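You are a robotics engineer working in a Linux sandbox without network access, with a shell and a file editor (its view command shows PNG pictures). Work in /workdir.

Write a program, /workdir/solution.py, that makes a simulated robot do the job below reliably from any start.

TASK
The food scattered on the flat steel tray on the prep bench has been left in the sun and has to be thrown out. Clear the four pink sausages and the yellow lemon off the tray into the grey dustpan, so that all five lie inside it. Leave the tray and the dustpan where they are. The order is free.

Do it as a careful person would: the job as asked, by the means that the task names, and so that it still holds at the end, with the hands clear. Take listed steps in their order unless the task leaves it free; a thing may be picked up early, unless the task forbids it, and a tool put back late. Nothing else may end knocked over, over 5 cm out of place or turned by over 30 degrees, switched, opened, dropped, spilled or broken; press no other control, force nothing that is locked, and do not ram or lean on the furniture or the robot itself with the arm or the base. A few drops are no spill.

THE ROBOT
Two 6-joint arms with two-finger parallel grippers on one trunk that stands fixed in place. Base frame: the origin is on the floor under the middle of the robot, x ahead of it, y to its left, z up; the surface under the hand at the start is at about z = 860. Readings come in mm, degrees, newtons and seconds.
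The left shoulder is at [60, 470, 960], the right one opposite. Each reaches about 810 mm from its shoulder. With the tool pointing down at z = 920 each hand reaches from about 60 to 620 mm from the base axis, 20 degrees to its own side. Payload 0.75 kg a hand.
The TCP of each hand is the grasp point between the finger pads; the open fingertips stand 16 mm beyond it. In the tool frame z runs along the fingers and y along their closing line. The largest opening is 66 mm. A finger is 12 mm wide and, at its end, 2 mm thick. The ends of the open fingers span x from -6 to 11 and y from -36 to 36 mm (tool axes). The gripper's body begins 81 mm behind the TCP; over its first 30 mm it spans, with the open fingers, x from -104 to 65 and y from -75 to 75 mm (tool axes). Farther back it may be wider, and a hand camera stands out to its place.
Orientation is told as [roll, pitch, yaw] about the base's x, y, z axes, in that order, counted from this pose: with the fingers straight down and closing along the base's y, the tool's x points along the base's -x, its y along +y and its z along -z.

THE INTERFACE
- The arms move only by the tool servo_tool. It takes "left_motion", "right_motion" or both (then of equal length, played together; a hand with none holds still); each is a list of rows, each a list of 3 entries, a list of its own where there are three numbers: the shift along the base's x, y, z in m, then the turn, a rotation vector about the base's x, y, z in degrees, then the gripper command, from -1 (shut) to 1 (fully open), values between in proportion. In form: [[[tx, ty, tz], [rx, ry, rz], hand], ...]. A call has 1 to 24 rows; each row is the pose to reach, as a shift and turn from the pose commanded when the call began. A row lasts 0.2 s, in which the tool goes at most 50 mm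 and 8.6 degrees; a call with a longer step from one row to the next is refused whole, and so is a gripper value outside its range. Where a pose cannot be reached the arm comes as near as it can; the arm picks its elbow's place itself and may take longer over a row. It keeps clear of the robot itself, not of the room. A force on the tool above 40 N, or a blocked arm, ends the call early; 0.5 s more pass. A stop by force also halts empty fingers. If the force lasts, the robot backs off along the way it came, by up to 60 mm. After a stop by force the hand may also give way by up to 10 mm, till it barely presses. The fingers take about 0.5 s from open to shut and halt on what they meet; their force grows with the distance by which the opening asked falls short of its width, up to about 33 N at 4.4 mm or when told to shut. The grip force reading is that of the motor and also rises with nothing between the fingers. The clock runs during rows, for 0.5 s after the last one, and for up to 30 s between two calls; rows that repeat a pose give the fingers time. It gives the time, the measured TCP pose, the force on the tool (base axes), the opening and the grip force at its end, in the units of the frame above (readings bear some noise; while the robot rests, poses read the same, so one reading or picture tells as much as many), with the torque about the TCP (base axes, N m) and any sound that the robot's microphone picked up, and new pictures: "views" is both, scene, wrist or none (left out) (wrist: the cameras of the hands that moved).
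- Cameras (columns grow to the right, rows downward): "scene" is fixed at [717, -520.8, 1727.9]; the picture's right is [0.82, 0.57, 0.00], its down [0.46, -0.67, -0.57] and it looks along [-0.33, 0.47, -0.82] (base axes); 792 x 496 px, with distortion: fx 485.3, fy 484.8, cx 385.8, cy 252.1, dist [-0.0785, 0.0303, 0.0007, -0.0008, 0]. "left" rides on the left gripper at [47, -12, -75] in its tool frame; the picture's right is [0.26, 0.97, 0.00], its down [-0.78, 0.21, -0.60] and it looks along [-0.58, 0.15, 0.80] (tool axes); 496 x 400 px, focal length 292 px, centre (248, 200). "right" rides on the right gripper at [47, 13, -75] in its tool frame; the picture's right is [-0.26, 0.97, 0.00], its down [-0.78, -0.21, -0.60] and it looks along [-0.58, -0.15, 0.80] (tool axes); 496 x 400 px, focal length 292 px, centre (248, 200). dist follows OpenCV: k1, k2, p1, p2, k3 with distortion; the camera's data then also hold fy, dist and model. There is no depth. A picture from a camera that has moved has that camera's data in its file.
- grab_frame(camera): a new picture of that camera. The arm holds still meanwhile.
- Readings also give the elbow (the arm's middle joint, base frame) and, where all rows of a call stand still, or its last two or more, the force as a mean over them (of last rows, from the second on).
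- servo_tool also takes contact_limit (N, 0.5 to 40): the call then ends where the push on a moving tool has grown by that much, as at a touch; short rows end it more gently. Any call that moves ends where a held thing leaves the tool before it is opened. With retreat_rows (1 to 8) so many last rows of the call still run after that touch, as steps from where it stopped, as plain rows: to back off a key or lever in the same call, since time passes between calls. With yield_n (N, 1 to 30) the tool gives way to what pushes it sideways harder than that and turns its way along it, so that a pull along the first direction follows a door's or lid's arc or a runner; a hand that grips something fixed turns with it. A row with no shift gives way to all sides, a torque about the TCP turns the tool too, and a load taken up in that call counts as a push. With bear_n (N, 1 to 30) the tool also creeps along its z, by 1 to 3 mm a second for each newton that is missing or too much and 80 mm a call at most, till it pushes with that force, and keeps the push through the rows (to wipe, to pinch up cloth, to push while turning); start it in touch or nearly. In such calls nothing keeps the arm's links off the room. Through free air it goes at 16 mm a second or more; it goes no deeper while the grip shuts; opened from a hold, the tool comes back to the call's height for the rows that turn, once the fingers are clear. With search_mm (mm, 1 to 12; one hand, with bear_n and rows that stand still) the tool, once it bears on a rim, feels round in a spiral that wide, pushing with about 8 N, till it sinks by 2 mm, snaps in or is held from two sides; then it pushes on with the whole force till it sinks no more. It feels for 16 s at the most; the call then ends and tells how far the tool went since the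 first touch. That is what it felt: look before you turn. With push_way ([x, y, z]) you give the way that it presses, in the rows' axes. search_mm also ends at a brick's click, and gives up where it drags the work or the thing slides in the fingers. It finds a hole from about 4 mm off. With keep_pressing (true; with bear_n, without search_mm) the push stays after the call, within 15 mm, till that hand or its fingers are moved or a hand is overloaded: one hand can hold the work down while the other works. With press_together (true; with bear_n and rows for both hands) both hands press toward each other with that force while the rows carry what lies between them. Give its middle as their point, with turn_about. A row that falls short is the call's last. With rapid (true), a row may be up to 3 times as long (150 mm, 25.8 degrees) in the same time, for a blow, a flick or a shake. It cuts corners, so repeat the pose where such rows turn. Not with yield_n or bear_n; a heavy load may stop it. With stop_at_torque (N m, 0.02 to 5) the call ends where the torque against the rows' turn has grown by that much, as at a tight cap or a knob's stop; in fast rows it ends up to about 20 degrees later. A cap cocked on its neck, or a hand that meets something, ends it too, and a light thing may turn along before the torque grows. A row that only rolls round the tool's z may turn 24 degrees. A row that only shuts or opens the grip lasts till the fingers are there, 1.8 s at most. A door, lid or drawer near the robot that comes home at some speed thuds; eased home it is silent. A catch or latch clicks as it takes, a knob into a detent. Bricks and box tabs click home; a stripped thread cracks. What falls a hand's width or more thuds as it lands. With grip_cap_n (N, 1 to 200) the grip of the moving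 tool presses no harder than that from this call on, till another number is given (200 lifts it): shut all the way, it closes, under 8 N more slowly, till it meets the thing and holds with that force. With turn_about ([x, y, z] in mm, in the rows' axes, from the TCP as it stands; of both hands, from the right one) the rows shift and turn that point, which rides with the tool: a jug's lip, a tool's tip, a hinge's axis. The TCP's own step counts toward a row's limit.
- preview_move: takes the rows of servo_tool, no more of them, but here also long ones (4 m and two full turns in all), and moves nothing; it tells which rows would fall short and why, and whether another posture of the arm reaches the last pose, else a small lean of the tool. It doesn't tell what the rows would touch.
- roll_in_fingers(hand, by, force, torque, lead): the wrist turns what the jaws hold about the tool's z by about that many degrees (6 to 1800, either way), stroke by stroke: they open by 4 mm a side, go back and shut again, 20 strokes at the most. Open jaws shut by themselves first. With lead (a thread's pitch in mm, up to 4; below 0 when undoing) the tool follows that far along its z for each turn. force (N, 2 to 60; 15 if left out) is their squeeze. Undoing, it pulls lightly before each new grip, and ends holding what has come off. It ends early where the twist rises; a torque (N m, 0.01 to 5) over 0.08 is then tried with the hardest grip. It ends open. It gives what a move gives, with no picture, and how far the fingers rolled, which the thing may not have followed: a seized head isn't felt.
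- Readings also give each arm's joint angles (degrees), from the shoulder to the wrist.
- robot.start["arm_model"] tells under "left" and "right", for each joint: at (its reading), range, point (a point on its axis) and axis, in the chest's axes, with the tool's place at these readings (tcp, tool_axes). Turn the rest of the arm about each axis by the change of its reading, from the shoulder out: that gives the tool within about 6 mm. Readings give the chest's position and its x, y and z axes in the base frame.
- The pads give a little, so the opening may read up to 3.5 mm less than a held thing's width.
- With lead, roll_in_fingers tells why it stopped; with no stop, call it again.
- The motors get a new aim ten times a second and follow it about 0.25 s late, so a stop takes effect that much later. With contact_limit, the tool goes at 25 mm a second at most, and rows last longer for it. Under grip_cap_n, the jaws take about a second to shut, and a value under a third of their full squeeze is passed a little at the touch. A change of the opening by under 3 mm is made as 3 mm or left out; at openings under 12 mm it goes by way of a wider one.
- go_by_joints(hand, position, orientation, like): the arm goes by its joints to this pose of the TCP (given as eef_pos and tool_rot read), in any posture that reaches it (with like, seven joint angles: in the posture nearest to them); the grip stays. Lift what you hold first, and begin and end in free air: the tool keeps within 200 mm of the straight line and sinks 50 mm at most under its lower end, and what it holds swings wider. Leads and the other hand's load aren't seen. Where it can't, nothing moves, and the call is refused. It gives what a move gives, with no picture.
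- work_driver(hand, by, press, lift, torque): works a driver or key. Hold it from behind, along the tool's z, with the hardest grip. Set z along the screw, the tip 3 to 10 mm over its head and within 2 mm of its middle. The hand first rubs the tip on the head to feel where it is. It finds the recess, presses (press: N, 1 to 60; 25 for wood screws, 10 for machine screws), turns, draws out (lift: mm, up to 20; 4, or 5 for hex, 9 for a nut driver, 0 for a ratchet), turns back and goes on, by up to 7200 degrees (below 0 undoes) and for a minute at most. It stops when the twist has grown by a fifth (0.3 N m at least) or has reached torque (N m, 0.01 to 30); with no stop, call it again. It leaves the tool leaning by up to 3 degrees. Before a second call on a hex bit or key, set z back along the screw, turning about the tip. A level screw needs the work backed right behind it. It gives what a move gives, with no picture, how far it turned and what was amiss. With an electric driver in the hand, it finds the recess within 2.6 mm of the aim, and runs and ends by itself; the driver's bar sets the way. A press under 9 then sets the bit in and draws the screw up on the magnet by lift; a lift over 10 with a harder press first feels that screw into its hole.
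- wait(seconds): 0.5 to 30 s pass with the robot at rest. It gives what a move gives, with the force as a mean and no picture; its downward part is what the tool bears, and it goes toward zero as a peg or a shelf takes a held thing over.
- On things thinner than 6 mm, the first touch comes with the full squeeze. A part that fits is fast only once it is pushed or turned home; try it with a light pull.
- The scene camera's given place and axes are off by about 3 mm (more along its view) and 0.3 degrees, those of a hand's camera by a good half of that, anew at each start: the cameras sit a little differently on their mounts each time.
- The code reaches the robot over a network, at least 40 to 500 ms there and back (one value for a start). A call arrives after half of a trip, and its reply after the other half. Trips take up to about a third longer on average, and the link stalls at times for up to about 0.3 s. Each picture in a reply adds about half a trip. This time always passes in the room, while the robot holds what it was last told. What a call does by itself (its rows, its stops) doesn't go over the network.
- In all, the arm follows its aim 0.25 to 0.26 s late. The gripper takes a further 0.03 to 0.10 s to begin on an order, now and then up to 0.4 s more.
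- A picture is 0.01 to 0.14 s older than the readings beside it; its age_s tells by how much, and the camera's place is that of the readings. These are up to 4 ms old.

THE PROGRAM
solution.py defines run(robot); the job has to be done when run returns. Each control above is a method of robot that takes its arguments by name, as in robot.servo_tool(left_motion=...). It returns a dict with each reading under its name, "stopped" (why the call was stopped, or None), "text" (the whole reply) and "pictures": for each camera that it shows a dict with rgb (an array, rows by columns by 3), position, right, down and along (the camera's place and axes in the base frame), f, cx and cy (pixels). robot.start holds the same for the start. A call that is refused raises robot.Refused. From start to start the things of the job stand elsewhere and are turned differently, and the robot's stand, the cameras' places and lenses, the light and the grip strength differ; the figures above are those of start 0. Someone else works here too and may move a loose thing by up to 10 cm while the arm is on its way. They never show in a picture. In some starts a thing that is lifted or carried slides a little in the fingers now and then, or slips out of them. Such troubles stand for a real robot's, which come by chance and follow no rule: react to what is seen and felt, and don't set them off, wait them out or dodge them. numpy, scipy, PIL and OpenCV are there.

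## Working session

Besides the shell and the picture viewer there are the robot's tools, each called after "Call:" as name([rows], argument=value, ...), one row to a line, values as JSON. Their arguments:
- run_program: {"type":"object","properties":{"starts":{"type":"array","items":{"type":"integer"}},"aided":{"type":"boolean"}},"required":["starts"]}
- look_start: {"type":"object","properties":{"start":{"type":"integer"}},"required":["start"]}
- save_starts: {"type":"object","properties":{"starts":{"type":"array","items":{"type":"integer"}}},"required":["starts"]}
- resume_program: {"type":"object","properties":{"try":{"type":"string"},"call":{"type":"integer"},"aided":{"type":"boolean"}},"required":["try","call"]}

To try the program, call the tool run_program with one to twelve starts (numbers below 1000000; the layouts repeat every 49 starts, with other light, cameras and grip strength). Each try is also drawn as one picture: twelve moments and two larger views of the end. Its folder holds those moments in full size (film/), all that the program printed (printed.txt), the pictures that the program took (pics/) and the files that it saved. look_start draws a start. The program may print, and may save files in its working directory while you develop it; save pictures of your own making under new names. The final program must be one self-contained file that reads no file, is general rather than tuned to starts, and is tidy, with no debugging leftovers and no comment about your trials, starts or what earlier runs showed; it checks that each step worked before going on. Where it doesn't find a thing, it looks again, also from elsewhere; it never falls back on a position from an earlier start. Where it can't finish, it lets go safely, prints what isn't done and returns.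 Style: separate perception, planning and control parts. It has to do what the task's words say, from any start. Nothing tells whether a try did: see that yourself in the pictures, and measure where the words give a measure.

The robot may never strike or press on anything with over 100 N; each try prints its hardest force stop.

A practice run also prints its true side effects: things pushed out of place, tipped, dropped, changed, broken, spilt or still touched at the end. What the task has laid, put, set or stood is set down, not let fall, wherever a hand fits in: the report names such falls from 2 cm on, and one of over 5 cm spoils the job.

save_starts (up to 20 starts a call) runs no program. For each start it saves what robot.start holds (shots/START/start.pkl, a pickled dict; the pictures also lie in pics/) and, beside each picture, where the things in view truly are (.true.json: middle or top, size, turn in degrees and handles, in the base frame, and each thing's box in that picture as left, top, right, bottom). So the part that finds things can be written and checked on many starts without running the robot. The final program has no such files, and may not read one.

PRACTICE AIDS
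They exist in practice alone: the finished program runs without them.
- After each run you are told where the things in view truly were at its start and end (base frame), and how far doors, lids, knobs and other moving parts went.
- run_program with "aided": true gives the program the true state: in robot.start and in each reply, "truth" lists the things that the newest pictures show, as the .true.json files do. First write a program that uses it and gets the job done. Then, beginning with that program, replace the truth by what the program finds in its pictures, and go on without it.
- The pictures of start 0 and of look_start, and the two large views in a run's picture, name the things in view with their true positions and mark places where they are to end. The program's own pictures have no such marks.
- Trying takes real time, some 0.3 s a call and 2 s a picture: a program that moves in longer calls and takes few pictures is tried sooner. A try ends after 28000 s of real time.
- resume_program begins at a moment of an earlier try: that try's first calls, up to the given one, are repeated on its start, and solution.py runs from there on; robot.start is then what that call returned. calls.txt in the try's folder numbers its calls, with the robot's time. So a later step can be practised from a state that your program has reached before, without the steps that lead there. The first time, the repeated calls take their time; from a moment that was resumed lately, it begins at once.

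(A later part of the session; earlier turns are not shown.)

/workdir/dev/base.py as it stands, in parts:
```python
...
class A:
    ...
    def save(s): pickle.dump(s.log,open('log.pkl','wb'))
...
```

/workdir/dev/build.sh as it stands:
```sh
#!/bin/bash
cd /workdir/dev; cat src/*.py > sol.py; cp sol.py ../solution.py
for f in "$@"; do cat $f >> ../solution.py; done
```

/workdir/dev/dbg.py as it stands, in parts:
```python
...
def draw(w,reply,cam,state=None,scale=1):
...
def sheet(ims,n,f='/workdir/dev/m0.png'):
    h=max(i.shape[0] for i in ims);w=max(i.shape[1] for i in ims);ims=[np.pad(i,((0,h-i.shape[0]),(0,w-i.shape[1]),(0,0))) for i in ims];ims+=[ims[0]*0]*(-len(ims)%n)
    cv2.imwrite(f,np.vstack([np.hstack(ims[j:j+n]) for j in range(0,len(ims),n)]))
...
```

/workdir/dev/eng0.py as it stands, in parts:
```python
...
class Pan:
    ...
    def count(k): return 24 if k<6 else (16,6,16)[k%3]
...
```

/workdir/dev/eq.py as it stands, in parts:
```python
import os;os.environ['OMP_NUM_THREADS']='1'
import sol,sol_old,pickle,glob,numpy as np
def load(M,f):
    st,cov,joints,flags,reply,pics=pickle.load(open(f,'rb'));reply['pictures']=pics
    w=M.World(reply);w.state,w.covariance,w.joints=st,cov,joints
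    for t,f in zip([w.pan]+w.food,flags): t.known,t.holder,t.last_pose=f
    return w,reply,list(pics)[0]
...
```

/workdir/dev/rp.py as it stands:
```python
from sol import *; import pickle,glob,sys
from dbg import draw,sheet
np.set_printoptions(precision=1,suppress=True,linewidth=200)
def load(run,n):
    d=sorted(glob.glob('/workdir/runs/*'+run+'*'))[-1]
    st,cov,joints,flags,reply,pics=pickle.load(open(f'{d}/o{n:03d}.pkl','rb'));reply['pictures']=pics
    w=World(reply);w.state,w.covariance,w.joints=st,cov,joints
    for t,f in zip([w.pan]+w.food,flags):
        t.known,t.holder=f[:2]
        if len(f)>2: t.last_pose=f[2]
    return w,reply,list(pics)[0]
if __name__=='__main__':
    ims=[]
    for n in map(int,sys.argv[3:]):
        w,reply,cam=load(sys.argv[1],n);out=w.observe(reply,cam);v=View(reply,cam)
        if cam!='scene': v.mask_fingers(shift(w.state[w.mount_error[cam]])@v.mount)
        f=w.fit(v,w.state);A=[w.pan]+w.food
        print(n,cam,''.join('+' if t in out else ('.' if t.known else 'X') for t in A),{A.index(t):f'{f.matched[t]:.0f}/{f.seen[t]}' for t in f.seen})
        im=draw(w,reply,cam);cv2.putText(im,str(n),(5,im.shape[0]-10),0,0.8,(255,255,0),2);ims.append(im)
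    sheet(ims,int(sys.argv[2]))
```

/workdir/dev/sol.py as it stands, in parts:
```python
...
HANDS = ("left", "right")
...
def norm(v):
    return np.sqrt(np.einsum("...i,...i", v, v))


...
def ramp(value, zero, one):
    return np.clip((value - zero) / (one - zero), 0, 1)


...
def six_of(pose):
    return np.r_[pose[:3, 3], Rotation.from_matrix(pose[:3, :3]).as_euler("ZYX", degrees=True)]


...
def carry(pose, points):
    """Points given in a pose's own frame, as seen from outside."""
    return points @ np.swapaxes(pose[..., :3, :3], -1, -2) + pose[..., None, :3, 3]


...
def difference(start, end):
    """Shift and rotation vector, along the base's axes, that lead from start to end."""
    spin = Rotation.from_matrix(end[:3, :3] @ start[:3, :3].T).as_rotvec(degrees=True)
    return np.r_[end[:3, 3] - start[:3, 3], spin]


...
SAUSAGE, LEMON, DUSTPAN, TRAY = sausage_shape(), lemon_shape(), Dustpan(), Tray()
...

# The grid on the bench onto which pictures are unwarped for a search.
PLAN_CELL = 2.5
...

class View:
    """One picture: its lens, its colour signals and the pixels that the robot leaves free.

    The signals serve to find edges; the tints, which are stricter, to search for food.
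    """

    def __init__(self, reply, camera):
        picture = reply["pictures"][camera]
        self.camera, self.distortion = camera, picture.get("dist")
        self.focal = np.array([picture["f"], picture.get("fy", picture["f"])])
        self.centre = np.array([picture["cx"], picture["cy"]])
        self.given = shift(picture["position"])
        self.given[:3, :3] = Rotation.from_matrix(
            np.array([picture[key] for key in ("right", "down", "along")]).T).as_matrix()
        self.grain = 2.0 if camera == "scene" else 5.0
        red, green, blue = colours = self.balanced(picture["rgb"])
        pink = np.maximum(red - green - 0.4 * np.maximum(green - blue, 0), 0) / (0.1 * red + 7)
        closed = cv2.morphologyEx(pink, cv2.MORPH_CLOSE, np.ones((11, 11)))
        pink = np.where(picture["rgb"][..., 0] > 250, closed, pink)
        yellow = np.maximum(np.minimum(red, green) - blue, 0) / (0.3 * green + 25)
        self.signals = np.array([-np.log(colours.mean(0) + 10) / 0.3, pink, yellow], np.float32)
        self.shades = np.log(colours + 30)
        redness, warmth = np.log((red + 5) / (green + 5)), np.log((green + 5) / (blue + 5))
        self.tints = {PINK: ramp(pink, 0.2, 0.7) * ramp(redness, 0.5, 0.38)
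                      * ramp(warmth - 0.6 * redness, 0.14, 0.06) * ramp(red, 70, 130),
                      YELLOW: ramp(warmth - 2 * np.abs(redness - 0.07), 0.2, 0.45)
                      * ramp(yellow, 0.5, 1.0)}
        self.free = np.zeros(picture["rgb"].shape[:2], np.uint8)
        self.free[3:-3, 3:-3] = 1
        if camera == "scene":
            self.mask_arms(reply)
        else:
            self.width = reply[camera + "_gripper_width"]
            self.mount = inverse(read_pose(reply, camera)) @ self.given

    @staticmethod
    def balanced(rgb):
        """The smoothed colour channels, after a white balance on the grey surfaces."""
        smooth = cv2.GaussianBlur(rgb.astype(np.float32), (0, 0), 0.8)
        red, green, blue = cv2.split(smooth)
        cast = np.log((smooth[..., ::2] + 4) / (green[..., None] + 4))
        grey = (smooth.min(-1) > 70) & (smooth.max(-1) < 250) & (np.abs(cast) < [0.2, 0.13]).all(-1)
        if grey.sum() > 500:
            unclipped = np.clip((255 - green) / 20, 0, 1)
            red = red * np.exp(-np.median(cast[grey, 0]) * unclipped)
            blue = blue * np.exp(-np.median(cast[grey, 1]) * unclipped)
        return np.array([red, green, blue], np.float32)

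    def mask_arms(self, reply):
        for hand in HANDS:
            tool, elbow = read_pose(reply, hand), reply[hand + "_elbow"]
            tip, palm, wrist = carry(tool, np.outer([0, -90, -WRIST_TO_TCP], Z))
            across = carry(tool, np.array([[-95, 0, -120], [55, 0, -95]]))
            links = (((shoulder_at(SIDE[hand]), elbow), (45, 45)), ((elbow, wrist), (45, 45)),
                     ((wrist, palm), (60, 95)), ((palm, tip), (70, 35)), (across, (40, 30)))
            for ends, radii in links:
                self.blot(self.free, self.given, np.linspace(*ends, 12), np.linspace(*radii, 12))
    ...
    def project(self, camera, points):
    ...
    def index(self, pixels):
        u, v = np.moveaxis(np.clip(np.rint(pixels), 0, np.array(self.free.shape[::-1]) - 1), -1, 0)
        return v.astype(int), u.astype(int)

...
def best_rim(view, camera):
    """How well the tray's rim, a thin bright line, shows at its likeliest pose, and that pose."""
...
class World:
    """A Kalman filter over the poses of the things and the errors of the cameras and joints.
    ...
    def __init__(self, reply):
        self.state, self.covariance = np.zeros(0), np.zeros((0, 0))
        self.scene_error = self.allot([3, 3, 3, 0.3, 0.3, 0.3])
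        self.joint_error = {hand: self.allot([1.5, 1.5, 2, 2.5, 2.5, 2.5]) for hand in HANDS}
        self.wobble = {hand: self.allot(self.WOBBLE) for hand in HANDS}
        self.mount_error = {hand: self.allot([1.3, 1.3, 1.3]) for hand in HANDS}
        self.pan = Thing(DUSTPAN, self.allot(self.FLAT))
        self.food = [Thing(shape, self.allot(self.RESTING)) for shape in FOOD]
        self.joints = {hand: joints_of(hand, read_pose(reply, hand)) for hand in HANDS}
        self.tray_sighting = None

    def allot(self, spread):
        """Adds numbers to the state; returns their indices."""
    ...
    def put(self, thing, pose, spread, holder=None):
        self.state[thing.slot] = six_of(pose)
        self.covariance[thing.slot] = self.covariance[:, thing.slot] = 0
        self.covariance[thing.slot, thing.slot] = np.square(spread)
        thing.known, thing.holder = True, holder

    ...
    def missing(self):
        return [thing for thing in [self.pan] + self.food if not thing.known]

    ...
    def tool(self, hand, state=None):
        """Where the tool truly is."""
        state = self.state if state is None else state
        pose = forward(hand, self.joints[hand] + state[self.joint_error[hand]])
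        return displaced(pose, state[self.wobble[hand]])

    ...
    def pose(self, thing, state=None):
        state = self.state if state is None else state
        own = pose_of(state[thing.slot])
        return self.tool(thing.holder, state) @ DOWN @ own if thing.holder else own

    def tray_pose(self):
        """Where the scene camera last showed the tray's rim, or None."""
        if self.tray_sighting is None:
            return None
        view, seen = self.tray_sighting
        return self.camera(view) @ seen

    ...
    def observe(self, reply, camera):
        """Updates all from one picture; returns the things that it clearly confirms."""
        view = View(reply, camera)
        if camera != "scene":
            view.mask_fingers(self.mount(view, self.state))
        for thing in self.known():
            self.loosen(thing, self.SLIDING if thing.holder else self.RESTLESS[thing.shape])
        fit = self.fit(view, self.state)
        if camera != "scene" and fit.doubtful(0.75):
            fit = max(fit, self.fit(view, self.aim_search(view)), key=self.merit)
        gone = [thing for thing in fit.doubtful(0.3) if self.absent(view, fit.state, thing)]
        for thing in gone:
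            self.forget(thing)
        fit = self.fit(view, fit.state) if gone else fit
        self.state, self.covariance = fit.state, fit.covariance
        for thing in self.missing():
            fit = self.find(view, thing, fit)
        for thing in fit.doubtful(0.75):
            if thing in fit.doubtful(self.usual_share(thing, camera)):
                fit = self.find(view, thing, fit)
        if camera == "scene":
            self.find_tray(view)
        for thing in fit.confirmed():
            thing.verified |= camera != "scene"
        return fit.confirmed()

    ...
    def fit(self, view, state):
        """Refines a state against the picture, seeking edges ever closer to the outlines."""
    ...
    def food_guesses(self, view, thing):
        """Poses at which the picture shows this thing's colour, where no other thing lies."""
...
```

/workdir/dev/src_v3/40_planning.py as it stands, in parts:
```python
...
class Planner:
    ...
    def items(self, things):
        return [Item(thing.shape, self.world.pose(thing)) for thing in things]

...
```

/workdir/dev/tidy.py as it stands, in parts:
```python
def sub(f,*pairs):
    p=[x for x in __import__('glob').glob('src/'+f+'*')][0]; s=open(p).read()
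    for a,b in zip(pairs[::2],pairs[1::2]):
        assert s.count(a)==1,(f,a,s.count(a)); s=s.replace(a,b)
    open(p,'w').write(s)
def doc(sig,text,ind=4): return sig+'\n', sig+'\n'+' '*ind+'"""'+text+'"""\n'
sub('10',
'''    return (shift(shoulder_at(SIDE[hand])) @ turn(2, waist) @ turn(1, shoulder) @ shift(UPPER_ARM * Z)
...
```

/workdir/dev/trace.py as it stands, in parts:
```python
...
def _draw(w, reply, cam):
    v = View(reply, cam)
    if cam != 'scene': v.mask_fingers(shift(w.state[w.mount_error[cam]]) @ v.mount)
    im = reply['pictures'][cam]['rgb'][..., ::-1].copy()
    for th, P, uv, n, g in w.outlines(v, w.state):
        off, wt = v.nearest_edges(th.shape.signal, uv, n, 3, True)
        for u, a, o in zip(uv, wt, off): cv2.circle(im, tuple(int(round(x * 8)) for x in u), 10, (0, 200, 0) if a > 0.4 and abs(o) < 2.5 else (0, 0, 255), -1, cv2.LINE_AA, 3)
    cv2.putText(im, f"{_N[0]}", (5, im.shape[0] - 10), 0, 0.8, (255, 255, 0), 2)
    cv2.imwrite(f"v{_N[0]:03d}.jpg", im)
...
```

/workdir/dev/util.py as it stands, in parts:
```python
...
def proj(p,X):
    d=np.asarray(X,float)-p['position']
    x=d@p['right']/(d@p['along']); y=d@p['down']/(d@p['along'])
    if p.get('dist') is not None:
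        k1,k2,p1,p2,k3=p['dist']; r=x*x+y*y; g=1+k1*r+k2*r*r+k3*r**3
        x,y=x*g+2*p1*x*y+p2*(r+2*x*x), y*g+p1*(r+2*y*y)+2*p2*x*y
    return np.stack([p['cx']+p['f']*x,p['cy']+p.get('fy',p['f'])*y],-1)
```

View /workdir/dev/m0.png

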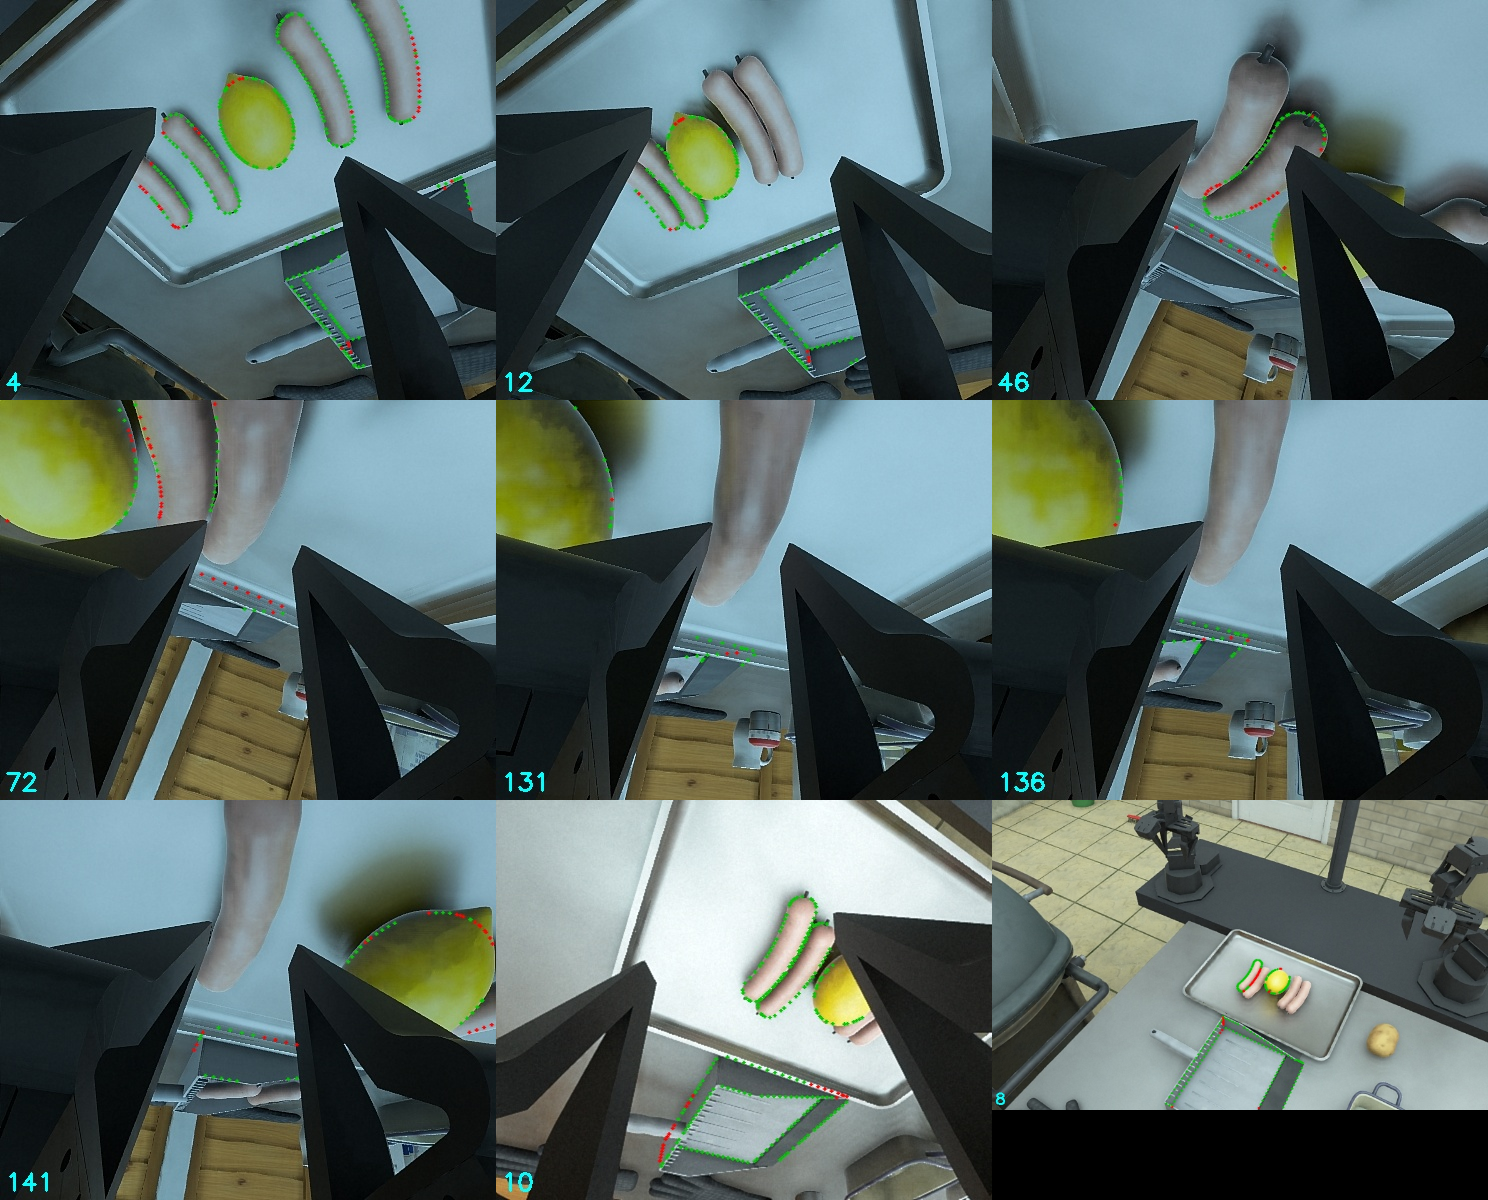

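Call:
save_starts(starts=[147,148,149,150,151,152,153,154,155,156,157,158,159,160,161,162,163,164,165,166])

```text
shots/147: start.pkl, pics/000_scene.true.json, pics/000_right.true.json, pics/000_left.true.json
shots/148: start.pkl, pics/000_scene.true.json, pics/000_right.true.json, pics/000_left.true.json
shots/149: start.pkl, pics/000_scene.true.json, pics/000_right.true.json, pics/000_left.true.json
shots/150: start.pkl, pics/000_scene.true.json, pics/000_right.true.json, pics/000_left.true.json
shots/151: start.pkl, pics/000_scene.true.json, pics/000_right.true.json, pics/000_left.true.json
shots/152: start.pkl, pics/000_scene.true.json, pics/000_right.true.json, pics/000_left.true.json
shots/153: start.pkl, pics/000_scene.true.json, pics/000_right.true.json, pics/000_left.true.json
shots/154: start.pkl, pics/000_scene.true.json, pics/000_right.true.json, pics/000_left.true.json
shots/155: start.pkl, pics/000_scene.true.json, pics/000_right.true.json, pics/000_left.true.json
shots/156: start.pkl, pics/000_scene.true.json, pics/000_right.true.json, pics/000_left.true.json
shots/157: start.pkl, pics/000_scene.true.json, pics/000_right.true.json, pics/000_left.true.json
shots/158: start.pkl, pics/000_scene.true.json, pics/000_right.true.json, pics/000_left.true.json
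shots/159: start.pkl, pics/000_scene.true.json, pics/000_right.true.json, pics/000_left.true.json
shots/160: start.pkl, pics/000_scene.true.json, pics/000_right.true.json, pics/000_left.true.json
shots/161: start.pkl, pics/000_scene.true.json, pics/000_right.true.json, pics/000_left.true.json
shots/162: start.pkl, pics/000_scene.true.json, pics/000_right.true.json, pics/000_left.true.json
shots/163: start.pkl, pics/000_scene.true.json, pics/000_right.true.json, pics/000_left.true.json
shots/164: start.pkl, pics/000_scene.true.json, pics/000_right.true.json, pics/000_left.true.json
shots/165: start.pkl, pics/000_scene.true.json, pics/000_right.true.json, pics/000_left.true.json
shots/166: start.pkl, pics/000_scene.true.json, pics/000_right.true.json, pics/000_left.true.json
```

Call:
save_starts(starts=[167,168,169,170,171,172,173,174,175,176,196,197,198,199,200,201,202,203,204,205])

```text
shots/167: start.pkl, pics/000_scene.true.json, pics/000_right.true.json, pics/000_left.true.json
shots/168: start.pkl, pics/000_scene.true.json, pics/000_right.true.json, pics/000_left.true.json
shots/169: start.pkl, pics/000_scene.true.json, pics/000_right.true.json, pics/000_left.true.json
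shots/170: start.pkl, pics/000_scene.true.json, pics/000_right.true.json, pics/000_left.true.json
shots/171: start.pkl, pics/000_scene.true.json, pics/000_right.true.json, pics/000_left.true.json
shots/172: start.pkl, pics/000_scene.true.json, pics/000_right.true.json, pics/000_left.true.json
shots/173: start.pkl, pics/000_scene.true.json, pics/000_right.true.json, pics/000_left.true.json
shots/174: start.pkl, pics/000_scene.true.json, pics/000_right.true.json, pics/000_left.true.json
shots/175: start.pkl, pics/000_scene.true.json, pics/000_right.true.json, pics/000_left.true.json
shots/176: start.pkl, pics/000_scene.true.json, pics/000_right.true.json, pics/000_left.true.json
shots/196: start.pkl, pics/000_scene.true.json, pics/000_right.true.json, pics/000_left.true.json
shots/197: start.pkl, pics/000_scene.true.json, pics/000_right.true.json, pics/000_left.true.json
shots/198: start.pkl, pics/000_scene.true.json, pics/000_right.true.json, pics/000_left.true.json
shots/199: start.pkl, pics/000_scene.true.json, pics/000_right.true.json, pics/000_left.true.json
shots/200: start.pkl, pics/000_scene.true.json, pics/000_right.true.json, pics/000_left.true.json
shots/201: start.pkl, pics/000_scene.true.json, pics/000_right.true.json, pics/000_left.true.json
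shots/202: start.pkl, pics/000_scene.true.json, pics/000_right.true.json, pics/000_left.true.json
shots/203: start.pkl, pics/000_scene.true.json, pics/000_right.true.json, pics/000_left.true.json
shots/204: start.pkl, pics/000_scene.true.json, pics/000_right.true.json, pics/000_left.true.json
shots/205: start.pkl, pics/000_scene.true.json, pics/000_right.true.json, pics/000_left.true.json
```

Call:
save_starts(starts=[206,207,208,209,210,211,212,213,214,215,216,217,218,219,220,221,222,223,224,120])

```text
shots/206: start.pkl, pics/000_scene.true.json, pics/000_right.true.json, pics/000_left.true.json
shots/207: start.pkl, pics/000_scene.true.json, pics/000_right.true.json, pics/000_left.true.json
shots/208: start.pkl, pics/000_scene.true.json, pics/000_right.true.json, pics/000_left.true.json
shots/209: start.pkl, pics/000_scene.true.json, pics/000_right.true.json, pics/000_left.true.json
shots/210: start.pkl, pics/000_scene.true.json, pics/000_right.true.json, pics/000_left.true.json
shots/211: start.pkl, pics/000_scene.true.json, pics/000_right.true.json, pics/000_left.true.json
shots/212: start.pkl, pics/000_scene.true.json, pics/000_right.true.json, pics/000_left.true.json
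shots/213: start.pkl, pics/000_scene.true.json, pics/000_right.true.json, pics/000_left.true.json
shots/214: start.pkl, pics/000_scene.true.json, pics/000_right.true.json, pics/000_left.true.json
shots/215: start.pkl, pics/000_scene.true.json, pics/000_right.true.json, pics/000_left.true.json
shots/216: start.pkl, pics/000_scene.true.json, pics/000_right.true.json, pics/000_left.true.json
shots/217: start.pkl, pics/000_scene.true.json, pics/000_right.true.json, pics/000_left.true.json
shots/218: start.pkl, pics/000_scene.true.json, pics/000_right.true.json, pics/000_left.true.json
shots/219: start.pkl, pics/000_scene.true.json, pics/000_right.true.json, pics/000_left.true.json
shots/220: start.pkl, pics/000_scene.true.json, pics/000_right.true.json, pics/000_left.true.json
shots/221: start.pkl, pics/000_scene.true.json, pics/000_right.true.json, pics/000_left.true.json
shots/222: start.pkl, pics/000_scene.true.json, pics/000_right.true.json, pics/000_left.true.json
shots/223: start.pkl, pics/000_scene.true.json, pics/000_right.true.json, pics/000_left.true.json
shots/224: start.pkl, pics/000_scene.true.json, pics/000_right.true.json, pics/000_left.true.json
shots/120: start.pkl, pics/000_scene.true.json, pics/000_right.true.json, pics/000_left.true.json
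```

```bash
cd /workdir/dev; cat t1.py | head -40; ls ../shots | wc -l
```

```text
from sol import *; from util import load; import time,sys
np.set_printoptions(precision=1,suppress=True,linewidth=200)
def report(w,T):
    out=[]
    for th in [w.pan]+w.food:
        if not th.known: out.append(th.shape.name[0]+':----');continue
        six=six_of(w.pose(th));t=min([t for t in T if t['name']==th.shape.name],key=lambda t:np.hypot(*(t['centre'][:2]-six[:2])))
        d=six[:3]-t['centre']-[3*(th.shape is LEMON),0,0];out.append(f"{th.shape.name[0]}:{d[0]:.0f},{d[1]:.0f},{(six[3]-t.get('yaw',0)+180)%360-180:.0f}")
    return ' '.join(out)
if __name__=='__main__':
  for i in map(int,sys.argv[1:]):
    s,T=load(i);t0=time.time();w=World(s);w.observe(s,'scene');print(i,round(time.time()-t0,1),report(w,T),flush=True)
    c=[len(w.observe(s,h)) for h in HANDS];print('    ',c,round(time.time()-t0,1),report(w,T),flush=True)
90
```

```bash
cd /workdir/dev; cat > wb0.py <<'EOF'
# colour of the tray floor and of the sausages at true places, per start and camera
import os;os.environ['OMP_NUM_THREADS']='1'
from sol import *; from util import load,proj
np.set_printoptions(precision=2,suppress=True,linewidth=200)
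R=[]
for k in sorted(map(int,os.listdir('../shots'))):
    s,T=load(k);tr=[t for t in T if 'tray' in t['name']][0]['centre']
    for c in ('scene','left','right'):
        p=s['pictures'][c];im=cv2.GaussianBlur(p['rgb'].astype(np.float32),(0,0),.8)
        P=np.array([[tr[0]+x,tr[1]+y,864] for x in (-105,-90,90,105) for y in range(-170,171,10)]);u=proj(p,P)
        ok=(u>5).all(1)&(u<np.array(im.shape[1::-1])-5).all(1);v=im[u[ok,1].astype(int),u[ok,0].astype(int)];v=v[v.min(1)>45]
        if len(v)<5: continue
        g=np.median(np.log((v[:,::2]+4)/(v[:,1:2]+4)),0)
        b=View.balanced(p['rgb']).transpose(1,2,0)[u[ok,1].astype(int),u[ok,0].astype(int)];b=b[b.min(1)>40]
        R.append([k,('scene','left','right').index(c),np.median(v[:,1]),*g,*np.median(np.log((b[:,::2]+4)/(b[:,1:2]+4)),0)])
R=np.array(R);np.save('wb0.npy',R)
for c in (0,1,2): print(c,(R[:,1]==c).sum(),'\n',np.percentile(R[R[:,1]==c,2:],[0,5,50,95,100],axis=0).T)
print(R[np.abs(R[:,5:]).max(1)>0.05])
EOF
python3 wb0.py
```

```text
0 90 
 [[119.58 135.74 170.46 219.56 243.54]
 [ -0.11  -0.08  -0.04  -0.     0.06]
 [ -0.11  -0.06  -0.01   0.02   0.06]
 [ -0.02   0.01   0.02   0.03   0.05]
 [ -0.07  -0.04  -0.02  -0.     0.  ]]
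1 90 
 [[ 61.41  89.87 223.84 251.45 254.29]
 [ -0.24  -0.08  -0.04   0.01   0.06]
 [ -0.08  -0.04  -0.     0.03   0.09]
 [ -0.14  -0.02   0.01   0.02   0.03]
 [ -0.02  -0.02  -0.     0.     0.06]]
2 89 
 [[ 73.46 206.28 237.4  254.26 254.7 ]
 [ -0.13  -0.06  -0.02   0.     0.02]
 [ -0.05  -0.02  -0.     0.02   0.03]
 [ -0.06  -0.01   0.01   0.02   0.03]
 [ -0.04  -0.01  -0.     0.01   0.01]]
[[  7.     1.   244.52  -0.1    0.01  -0.05  -0.  ]
 [ 16.     1.   244.42  -0.19   0.04  -0.09   0.02]
 [120.     1.   176.91  -0.24   0.09  -0.14   0.06]
 [149.     2.   253.62  -0.13   0.    -0.06  -0.  ]
 [154.     0.   148.28  -0.02  -0.11   0.03  -0.07]
 [160.     0.   119.58  -0.08  -0.02   0.    -0.05]
 [206.     0.   126.64  -0.02  -0.07   0.02  -0.06]
 [224.     0.   134.06  -0.01  -0.09   0.05  -0.06]]
```

```bash
cd /workdir/dev; cat > wb1.py <<'EOF'
import os;os.environ['OMP_NUM_THREADS']='1'
from sol import *; from util import load; import glob,pickle
np.set_printoptions(precision=2,suppress=True,linewidth=200)
def cc(rgb,e,l):
    rgb=cv2.GaussianBlur(rgb.astype(np.float32),(0,0),.8)
    c=np.log((rgb[...,::2]+4)/(rgb[...,1:2]+4));g=(rgb.min(-1)>70)&(rgb.max(-1)<250)&(np.abs(c-e)<l).all(-1)
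    return np.median(c[g],0) if g.sum()>500 else e+np.zeros(2)
R=[]
for k in sorted(map(int,os.listdir('../shots'))):
    s,T=load(k)
    for i,c in enumerate(('scene','left','right')):
        im=s['pictures'][c]['rgb'];a=cc(im,0,(.35,.2));R.append([k,i,np.percentile(im[...,1],90),*a,*(cc(im,a,(.15,.1))-a),*(cc(im,0,(.2,.13))-a)])
R=np.array(R)
for c in (0,1): print(np.percentile(R[(R[:,1]>0)==c,2:],[0,5,50,95,100],axis=0).T)
H=R[R[:,1]>0];print('dark',H[np.argsort(H[:,2])[:8],:5].tolist().__repr__()[:0],H[np.argsort(H[:,2])[:6],:5]);print('cast',H[np.argsort(H[:,3])[[0,1,2,3,4,5,-3,-2,-1]],:5])
for d in sorted(glob.glob('../runs/02[56]*')):
    E={};out={}
    for f in sorted(glob.glob(d+'/o*.pkl'))[:90]:
        (c,p),=pickle.load(open(f,'rb'))[5].items();E.setdefault(c,cc(p['rgb'],0,(.35,.2)));out.setdefault(c,[]).append(cc(p['rgb'],E[c],(.15,.1))-E[c])
    print(d[-3:],*[f"{c[0]}{E[c]}{np.min(o,0)}{np.max(o,0)}" for c,o in out.items() if c!='scene' and len(o)>20])
EOF
python3 wb1.py
```

```text
[[171.   181.   200.   224.   252.  ]
 [ -0.12  -0.09  -0.06  -0.02   0.03]
 [ -0.06  -0.03  -0.     0.02   0.06]
 [ -0.02  -0.01  -0.01  -0.    -0.  ]
 [  0.     0.     0.     0.01   0.03]
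 [ -0.02  -0.01  -0.    -0.    -0.  ]
 [  0.     0.     0.     0.01   0.03]]
[[171.   198.95 228.   254.   255.  ]
 [ -0.26  -0.09  -0.05  -0.01   0.04]
 [ -0.09  -0.04  -0.     0.03   0.09]
 [ -0.04  -0.01  -0.    -0.    -0.  ]
 [  0.     0.     0.     0.     0.01]
 [ -0.03  -0.    -0.    -0.     0.16]
 [ -0.06   0.     0.     0.     0.  ]]
dark  [[120.     1.   171.    -0.26   0.09]
 [172.     1.   175.    -0.01  -0.01]
 [216.     2.   179.    -0.08  -0.  ]
 [  4.     1.   183.    -0.04   0.01]
 [217.     1.   183.    -0.05   0.01]
 [  6.     1.   194.    -0.03  -0.01]]
cast [[120.     1.   171.    -0.26   0.09]
 [ 16.     1.   238.    -0.21   0.08]
 [149.     2.   245.    -0.18   0.08]
 [ 23.     1.   209.    -0.12   0.01]
 [  7.     1.   232.    -0.11   0.04]
 [199.     2.   255.    -0.1    0.02]
 [205.     2.   239.     0.02  -0.07]
 [196.     1.   215.     0.03  -0.05]
 [165.     1.   219.     0.04  -0.05]]
104 l[-0.06  0.01][-0.03 -0.02][0.04 0.04]
109 l[-0.05 -0.02][-0.03 -0.02][0.03 0.04]
111 l[-0.04 -0.  ][-0.02 -0.02][0.01 0.02] r[-0.06  0.01][-0.02 -0.02][0.04 0.02]
113 r[-0.02 -0.02][-0.03 -0.04][0.04 0.02]
115 l[-0.07 -0.  ][-0.03 -0.04][0.03 0.02]
118 l[-0.06  0.01][-0.02 -0.03][0.03 0.03]
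120 l[-0.26  0.09][-0.02 -0.03][0.02 0.02] r[-0.05 -0.01][-0.02 -0.  ][0. 0.]
121 l[-0.05  0.02][-0.03 -0.02][0.02 0.03]
123 l[-0.03 -0.02][-0.02 -0.01][0.02 0.02] r[-0.06  0.01][-0.03 -0.04][0.03 0.02]
```

```bash
cd /workdir/dev; cp sol.py sol_old.py; python3 - <<'EOF'
exec(open('tidy.py').read().split("sub('10'")[0])
sub('30',
'''class View:
''','''def colour_cast(rgb, expected, leeway):
    """The logs of red and of blue over green on the grey surfaces, sought near the expected."""
    casts = np.log((rgb[..., ::2] + 4.0) / (rgb[..., 1:2] + 4.0))
    grey = (rgb.min(-1) > 60) & (rgb.max(-1) < 250) & (np.abs(casts - expected) < leeway).all(-1)
    return np.median(casts[grey], 0) if grey.sum() > 500 else expected


def balanced(rgb, usual_cast):
    """The smoothed colour channels, after a white balance that spares overexposed pixels."""
    smooth = cv2.GaussianBlur(rgb.astype(np.float32), (0, 0), 0.8)
    red, green, blue = cv2.split(smooth)
    cast, unclipped = colour_cast(smooth, usual_cast, (0.12, 0.09)), ramp(green, 255, 235)
    return np.array([red * np.exp(-cast[0] * unclipped), green,
                     blue * np.exp(-cast[1] * unclipped)], np.float32)


class View:
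''',
'def __init__(self, reply, camera):\n        picture','def __init__(self, reply, camera, usual_cast):\n        picture',
'colours = self.balanced(picture["rgb"])','colours = balanced(picture["rgb"], usual_cast)',
'''    @staticmethod
    def balanced(rgb):
        """The smoothed colour channels, after a white balance on the grey surfaces."""
        smooth = cv2.GaussianBlur(rgb.astype(np.float32), (0, 0), 0.8)
        red, green, blue = cv2.split(smooth)
        cast = np.log((smooth[..., ::2] + 4) / (green[..., None] + 4))
        grey = (smooth.min(-1) > 70) & (smooth.max(-1) < 250) & (np.abs(cast) < [0.2, 0.13]).all(-1)
        if grey.sum() > 500:
            unclipped = np.clip((255 - green) / 20, 0, 1)
            red = red * np.exp(-np.median(cast[grey, 0]) * unclipped)
            blue = blue * np.exp(-np.median(cast[grey, 1]) * unclipped)
        return np.array([red, green, blue], np.float32)

''','',
'''        self.tray_sighting = None

''','''        self.casts = {camera: colour_cast(picture["rgb"], np.zeros(2), (0.5, 0.25))
                      for camera, picture in reply["pictures"].items()}
        self.tray_sighting = None

''',
'view = View(reply, camera)','view = View(reply, camera, self.casts[camera])')
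for f,a,b in (('trace.py','v = View(reply, cam)','v = View(reply, cam, w.casts[cam])'),('rp.py','View(reply,cam)','View(reply,cam,w.casts[cam])'),('dbg.py','View(reply,cam)','View(reply,cam,w.casts[cam])'),
  ('rp.py',"w=World(reply);","w=World({**reply,'pictures':{c:p for k in (1,2,3) for c,p in pickle.load(open(f'{d}/o{k:03d}.pkl','rb'))[5].items()}});")):
    s=open(f).read();print(f,s.count(a));open(f,'w').write(s.replace(a,b))
EOF
./build.sh; cat > wb2.py <<'EOF'
# replays single looks, with extra colour casts and exposures; counts confirmed / lost things
import os;os.environ['OMP_NUM_THREADS']='1'
import sol,sol_old,pickle,glob,sys,numpy as np
def tinted(pics,g): return {c:{**p,'rgb':np.clip(p['rgb']*g if g.max()<=1 else p['rgb']*g,0,255).astype(np.uint8)} for c,p in pics.items()}
def look(M,d,f,g):
    st,cov,joints,flags,reply,pics=pickle.load(open(f,'rb'));reply['pictures']=tinted(pics,g)
    first={c:p for k in (1,2,3) for c,p in pickle.load(open(f'{d}/o{k:03d}.pkl','rb'))[5].items()}
    w=M.World({**reply,'pictures':tinted(first,g)});w.state,w.covariance,w.joints=st,cov,joints;A=[w.pan]+w.food
    for t,x in zip(A,flags): t.known,t.holder,t.last_pose=x
    w.find_tray=lambda v:None
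    out=w.observe(reply,list(pics)[0]);return len(out),sum(x[0] and not t.known for t,x in zip(A,flags)),sum(t.known and not x[0] for t,x in zip(A,flags))
if __name__=='__main__':
  for run in sys.argv[1:]:
    d=glob.glob('/workdir/runs/'+run)[0];F=sorted(glob.glob(d+'/o*.pkl'));F=(F[:8]+F[44:47]+F[64:160:2]) if '120' in run else F[:8]+F[8::3]
    for name,g in (('plain',[1,1,1]),('cool',[.76,.92,1]),('warm',[1,.84,.77]),('dark',[.65,.65,.65]))[:1 if '120' in run else 9]:
        print(run,name,*[np.sum([look(M,d,f,np.array(g)) for f in F],0) for M in (sol_old,sol)],flush=True)
EOF
python3 wb2.py 026_start120 025_start109 > a.txt & python3 wb2.py 026_start118 > b.txt; wait; echo "old / new: [confirmed lost found]"; cat a.txt b.txt
```

```text
trace.py 1
rp.py 1
dbg.py 1
rp.py 1
old / new: [confirmed lost found]
026_start120 plain [204  15  20] [240   0  26]
025_start109 plain [105   0  11] [106   0  11]
025_start109 cool [89  4 11] [105   0  11]
025_start109 warm [106   0  11] [106   0  11]
025_start109 dark [105   0  11] [105   0  11]
026_start118 plain [108   1  11] [108   1  11]
026_start118 cool [95  6  9] [108   1  11]
026_start118 warm [108   1  11] [108   1  11]
026_start118 dark [107   1  11] [107   1  11]
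```

```bash
cd /workdir/dev; cat > t14.py <<'EOF'
import os;os.environ['OMP_NUM_THREADS']='1'
from sol import *; from util import load; import sys
K=sorted(map(int,os.listdir('../shots')))[int(sys.argv[1])::2]
for k in K:
    s,T=load(k);w=World(s);A=[w.pan]+w.food;line=[];bad=False
    for c in ('scene',)+HANDS:
        out=w.observe(s,c);line.append(''.join('+' if t in out else ('.' if t.known else 'X') for t in A))
    for t in A:
        if not t.known: bad=True;continue
        six=six_of(w.pose(t));x=min([x for x in T if x['name']==t.shape.name],key=lambda x:np.hypot(*(x['centre'][:2]-six[:2])))
        d=six[:2]-x['centre'][:2];a=(six[3]-x.get('yaw',0)+180)%360-180
        if norm(d)>18 or (t.shape is not LEMON and abs(a)>8): bad=True;line.append(f'{A.index(t)}:{d.round()},{a:.0f}')
    tr=[x for x in T if 'tray' in x['name']][0];P=w.tray_pose()
    if P is None or norm(P[:2,3]-tr['centre'][:2])>16: bad=True;line.append(f'tray {None if P is None else (P[:2,3]-tr["centre"][:2]).round()}')
    if bad or 'X' in line[0]: print(k,*line,flush=True)
EOF
python3 t14.py 0 > a.txt & python3 t14.py 1 > b.txt; wait; sort -n a.txt b.txt
```

```text
3 ++XXXX ++++++ +++.++
6 X++++X ++.++X ++++++
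10 ++++XX ++++++ ++++.+
14 +X++++ ++++.+ ++..++
16 +X+++X ++++.+ ++.+++
19 ++++XX +++.++ ++.+.+
20 +++++X +++.++ +++++.
22 +X++++ +++..+ ++.+++
24 +++++X ++++++ ++.+++
28 +++++X ++++++ ++++.+
120 X+++++ ++++++ +++++.
148 +++XXX +++++X ++.+.+ tray None
151 +++++X ++++++ +++++.
155 +X++++ ++++.+ ++++++
156 X+++++ +++++. ++++.+
158 +X++++ +++++. ++.+++
162 +X++++ +X+++. +X.+++
163 +++++X ++.+++ +++++.
165 +X++XX +X+++X +++++X
166 +X+++X +++++X ++++++
167 +X++++ ++.+++ +++.++
169 +++++X ++++++ +++++.
170 +X++++ ++++.+ ++++++
198 ++++XX ++.+++ ++++.+
202 +++++X ++++.+ ++++++
205 +X++++ +++++. +..+++
207 ++++XX ..+.XX +++++X
208 ++++XX +++++X ++++.+
215 ++++XX ++.+++ ++++++ tray [ 344. -234.]
216 +X++++ ++++.+ ......
217 ++++XX ++++++ ++++.+
221 +++XXX ++.+++ +++.++
```

```bash
cd /workdir/dev; cat > t15.py <<'EOF'
import os;os.environ['OMP_NUM_THREADS']='1'
from sol import *; from util import load; import sys
from dbg import draw,sheet
ims=[]
for a in sys.argv[2:]:
    k,cams=a.split(':');s,T=load(k);w=World(s)
    for c in ('scene',)+HANDS:
        w.observe(s,c)
        if c[0] in cams:
            im=draw(w,s,c)
            if c=='scene':
                v=View(s,c,w.casts[c]);sc,P=best_rim(v,w.camera(v));print(k,sc)
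                cv2.polylines(im,[v.project(w.camera(v),carry(P,TRAY.CORNERS)).astype(np.int32)],True,(255,0,255),1);im[v.free==0]//=2
                im=im[50:450,150:646].copy()
            cv2.putText(im,k+c[0],(5,im.shape[0]-10),0,0.8,(255,255,0),2);ims.append(im)
sheet(ims,int(sys.argv[1]))
EOF
python3 t15.py 3 215:s 148:s 216:r 162:slr 207:slr
```

```text
215 0.42451906
148 0.37103957
162 0.63585156
207 0.46426976
```

View /workdir/dev/m0.png

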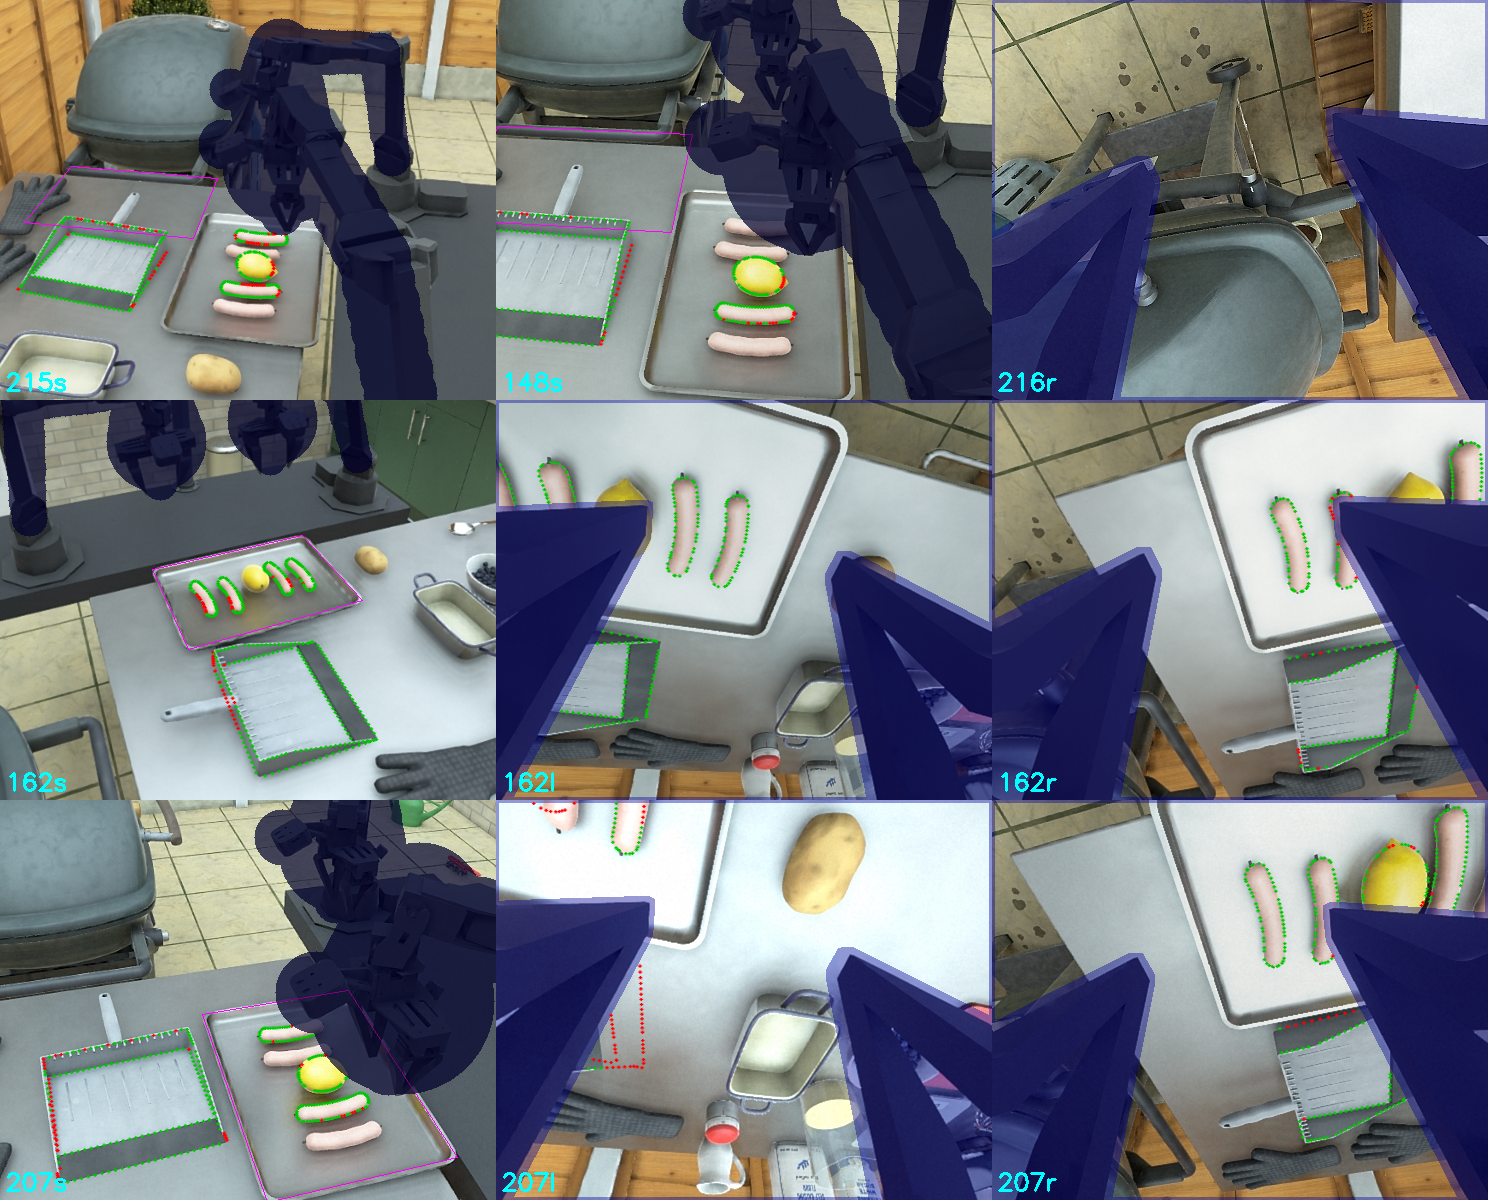

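```bash
cd /workdir/dev; cat > t16.py <<'EOF'
import os;os.environ['OMP_NUM_THREADS']='1'
from sol import *; from util import load; import sys
np.set_printoptions(precision=1,suppress=True,linewidth=200)
for k in sys.argv[1:]:
    s,T=load(k);w=World(s);w.observe(s,'scene');v=View(s,'scene',w.casts['scene']);print(k)
    st,cov=w.state.copy(),w.covariance.copy()
    for sh in {t.shape for t in w.missing()}-{DUSTPAN}:
        t=[t for t in w.missing() if t.shape is sh][0];G=w.food_guesses(v,t);print('  guesses',len(G))
        for x in T:
            if x['name']==sh.name and not any(o.known and norm(w.pose(o)[:2,3]-x['centre'][:2])<25 for o in w.food):
                c=v.project(w.camera(v),np.array([x['centre']]))[0].astype(int)
                print('   true',x['centre'][:2],'rgb',s['pictures']['scene']['rgb'][c[1],c[0]],'sig %.1f tint %.1f'%(v.signals[sh.signal][c[1],c[0]],v.tints[sh.signal][c[1],c[0]]),'free',v.free[c[1],c[0]],end=' ')
                for g in G:
                    if norm(g[:2,3]-x['centre'][:2])<25:
                        w.state,w.covariance=st.copy(),cov.copy();w.put(t,g,w.RESTING);f=w.fit(v,w.state);t.known=False
                        print(f'{f.matched[t]:.0f}/{f.seen[t]}',end=' ')
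                print()
        w.state,w.covariance=st,cov
    if k=='207':
        for c in HANDS:
            b=w.tool(c);w.observe(s,c);print('  ',c,difference(b,w.tool(c)),w.state[w.joint_error[c]])
EOF
python3 t16.py 148 162 207 215 221 165 166 14 22 155 205 3
```

```text
148
  guesses 6
   true [350.0, -190.0] rgb [234 217 206] sig 1.0 tint 1.0 free 0 
   true [360.0, -130.0] rgb [233 215 202] sig 1.0 tint 1.0 free 1 29/53 23/59 
   true [350.0, 50.0] rgb [235 224 216] sig 0.8 tint 1.0 free 1 
162
  guesses 3
   true [390.0, -15.0] rgb [246 238 101] sig 1.4 tint 1.0 free 1 22/34 22/35 
207
  guesses 6
   true [360.0, 20.0] rgb [239 223 215] sig 1.1 tint 1.0 free 1 8/52 9/55 7/48 8/46 
   true [350.0, 200.0] rgb [246 232 228] sig 1.0 tint 1.0 free 1 23/68 37/69 
   left [  0.2 -15.3   8.4  -3.8  -1.5  -1. ] [-0.7 -0.3 -1.2 -2.4 -1.7 -0.1]
   right [-2.7 10.1  0.8  2.5 -0.1  1.8] [ 0.4  0.1 -0.3  1.2 -2.  -1. ]
215
  guesses 6
   true [360.0, -130.0] rgb [254 249 179] sig 0.0 tint 0.0 free 1 
   true [350.0, 50.0] rgb [228 201 191] sig 1.2 tint 1.0 free 1 
221
  guesses 6
   true [360.0, -30.0] rgb [220 196 183] sig 1.1 tint 1.0 free 1 21/54 18/53 
   true [345.0, 95.0] rgb [233 215 207] sig 0.9 tint 1.0 free 1 34/68 25/68 
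   true [350.0, 150.0] rgb [229 216 206] sig 0.8 tint 1.0 free 1 25/71 20/72 
165
  guesses 6
   true [350.0, -90.0] rgb [221 188 174] sig 1.4 tint 1.0 free 1 
   true [345.0, 95.0] rgb [192 160 141] sig 1.4 tint 1.0 free 1 24/62 32/63 
  guesses 3
   true [340.0, 35.0] rgb [255 255  87] sig 1.7 tint 1.0 free 1 24/48 17/47 
166
  guesses 6
   true [350.0, -190.0] rgb [217 176 162] sig 1.5 tint 1.0 free 1 16/65 23/64 
  guesses 3
   true [340.0, -65.0] rgb [253 229  54] sig 1.8 tint 1.0 free 1 21/39 24/44 9/41 
14
  guesses 3
   true [340.0, 85.0] rgb [235 238 135] sig 1.1 tint 1.0 free 1 22/33 20/35 
22
  guesses 3
   true [340.0, 35.0] rgb [218 203  54] sig 1.7 tint 1.0 free 1 35/58 26/55 17/45 
155
  guesses 3
   true [340.0, -65.0] rgb [252 243 117] sig 1.3 tint 1.0 free 1 20/30 24/34 
205
  guesses 3
   true [340.0, 35.0] rgb [255 247 156] sig 0.9 tint 0.8 free 1 21/33 22/35 
3
  guesses 6
   true [350.0, -90.0] rgb [255 254 242] sig 0.6 tint 0.8 free 1 17/51 15/53 
   true [360.0, -30.0] rgb [251 239 223] sig 0.7 tint 1.0 free 1 21/54 23/53 
   true [345.0, 95.0] rgb [250 222 200] sig 1.1 tint 1.0 free 1 
   true [350.0, 150.0] rgb [250 229 209] sig 0.9 tint 1.0 free 1 28/52 18/51 
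```

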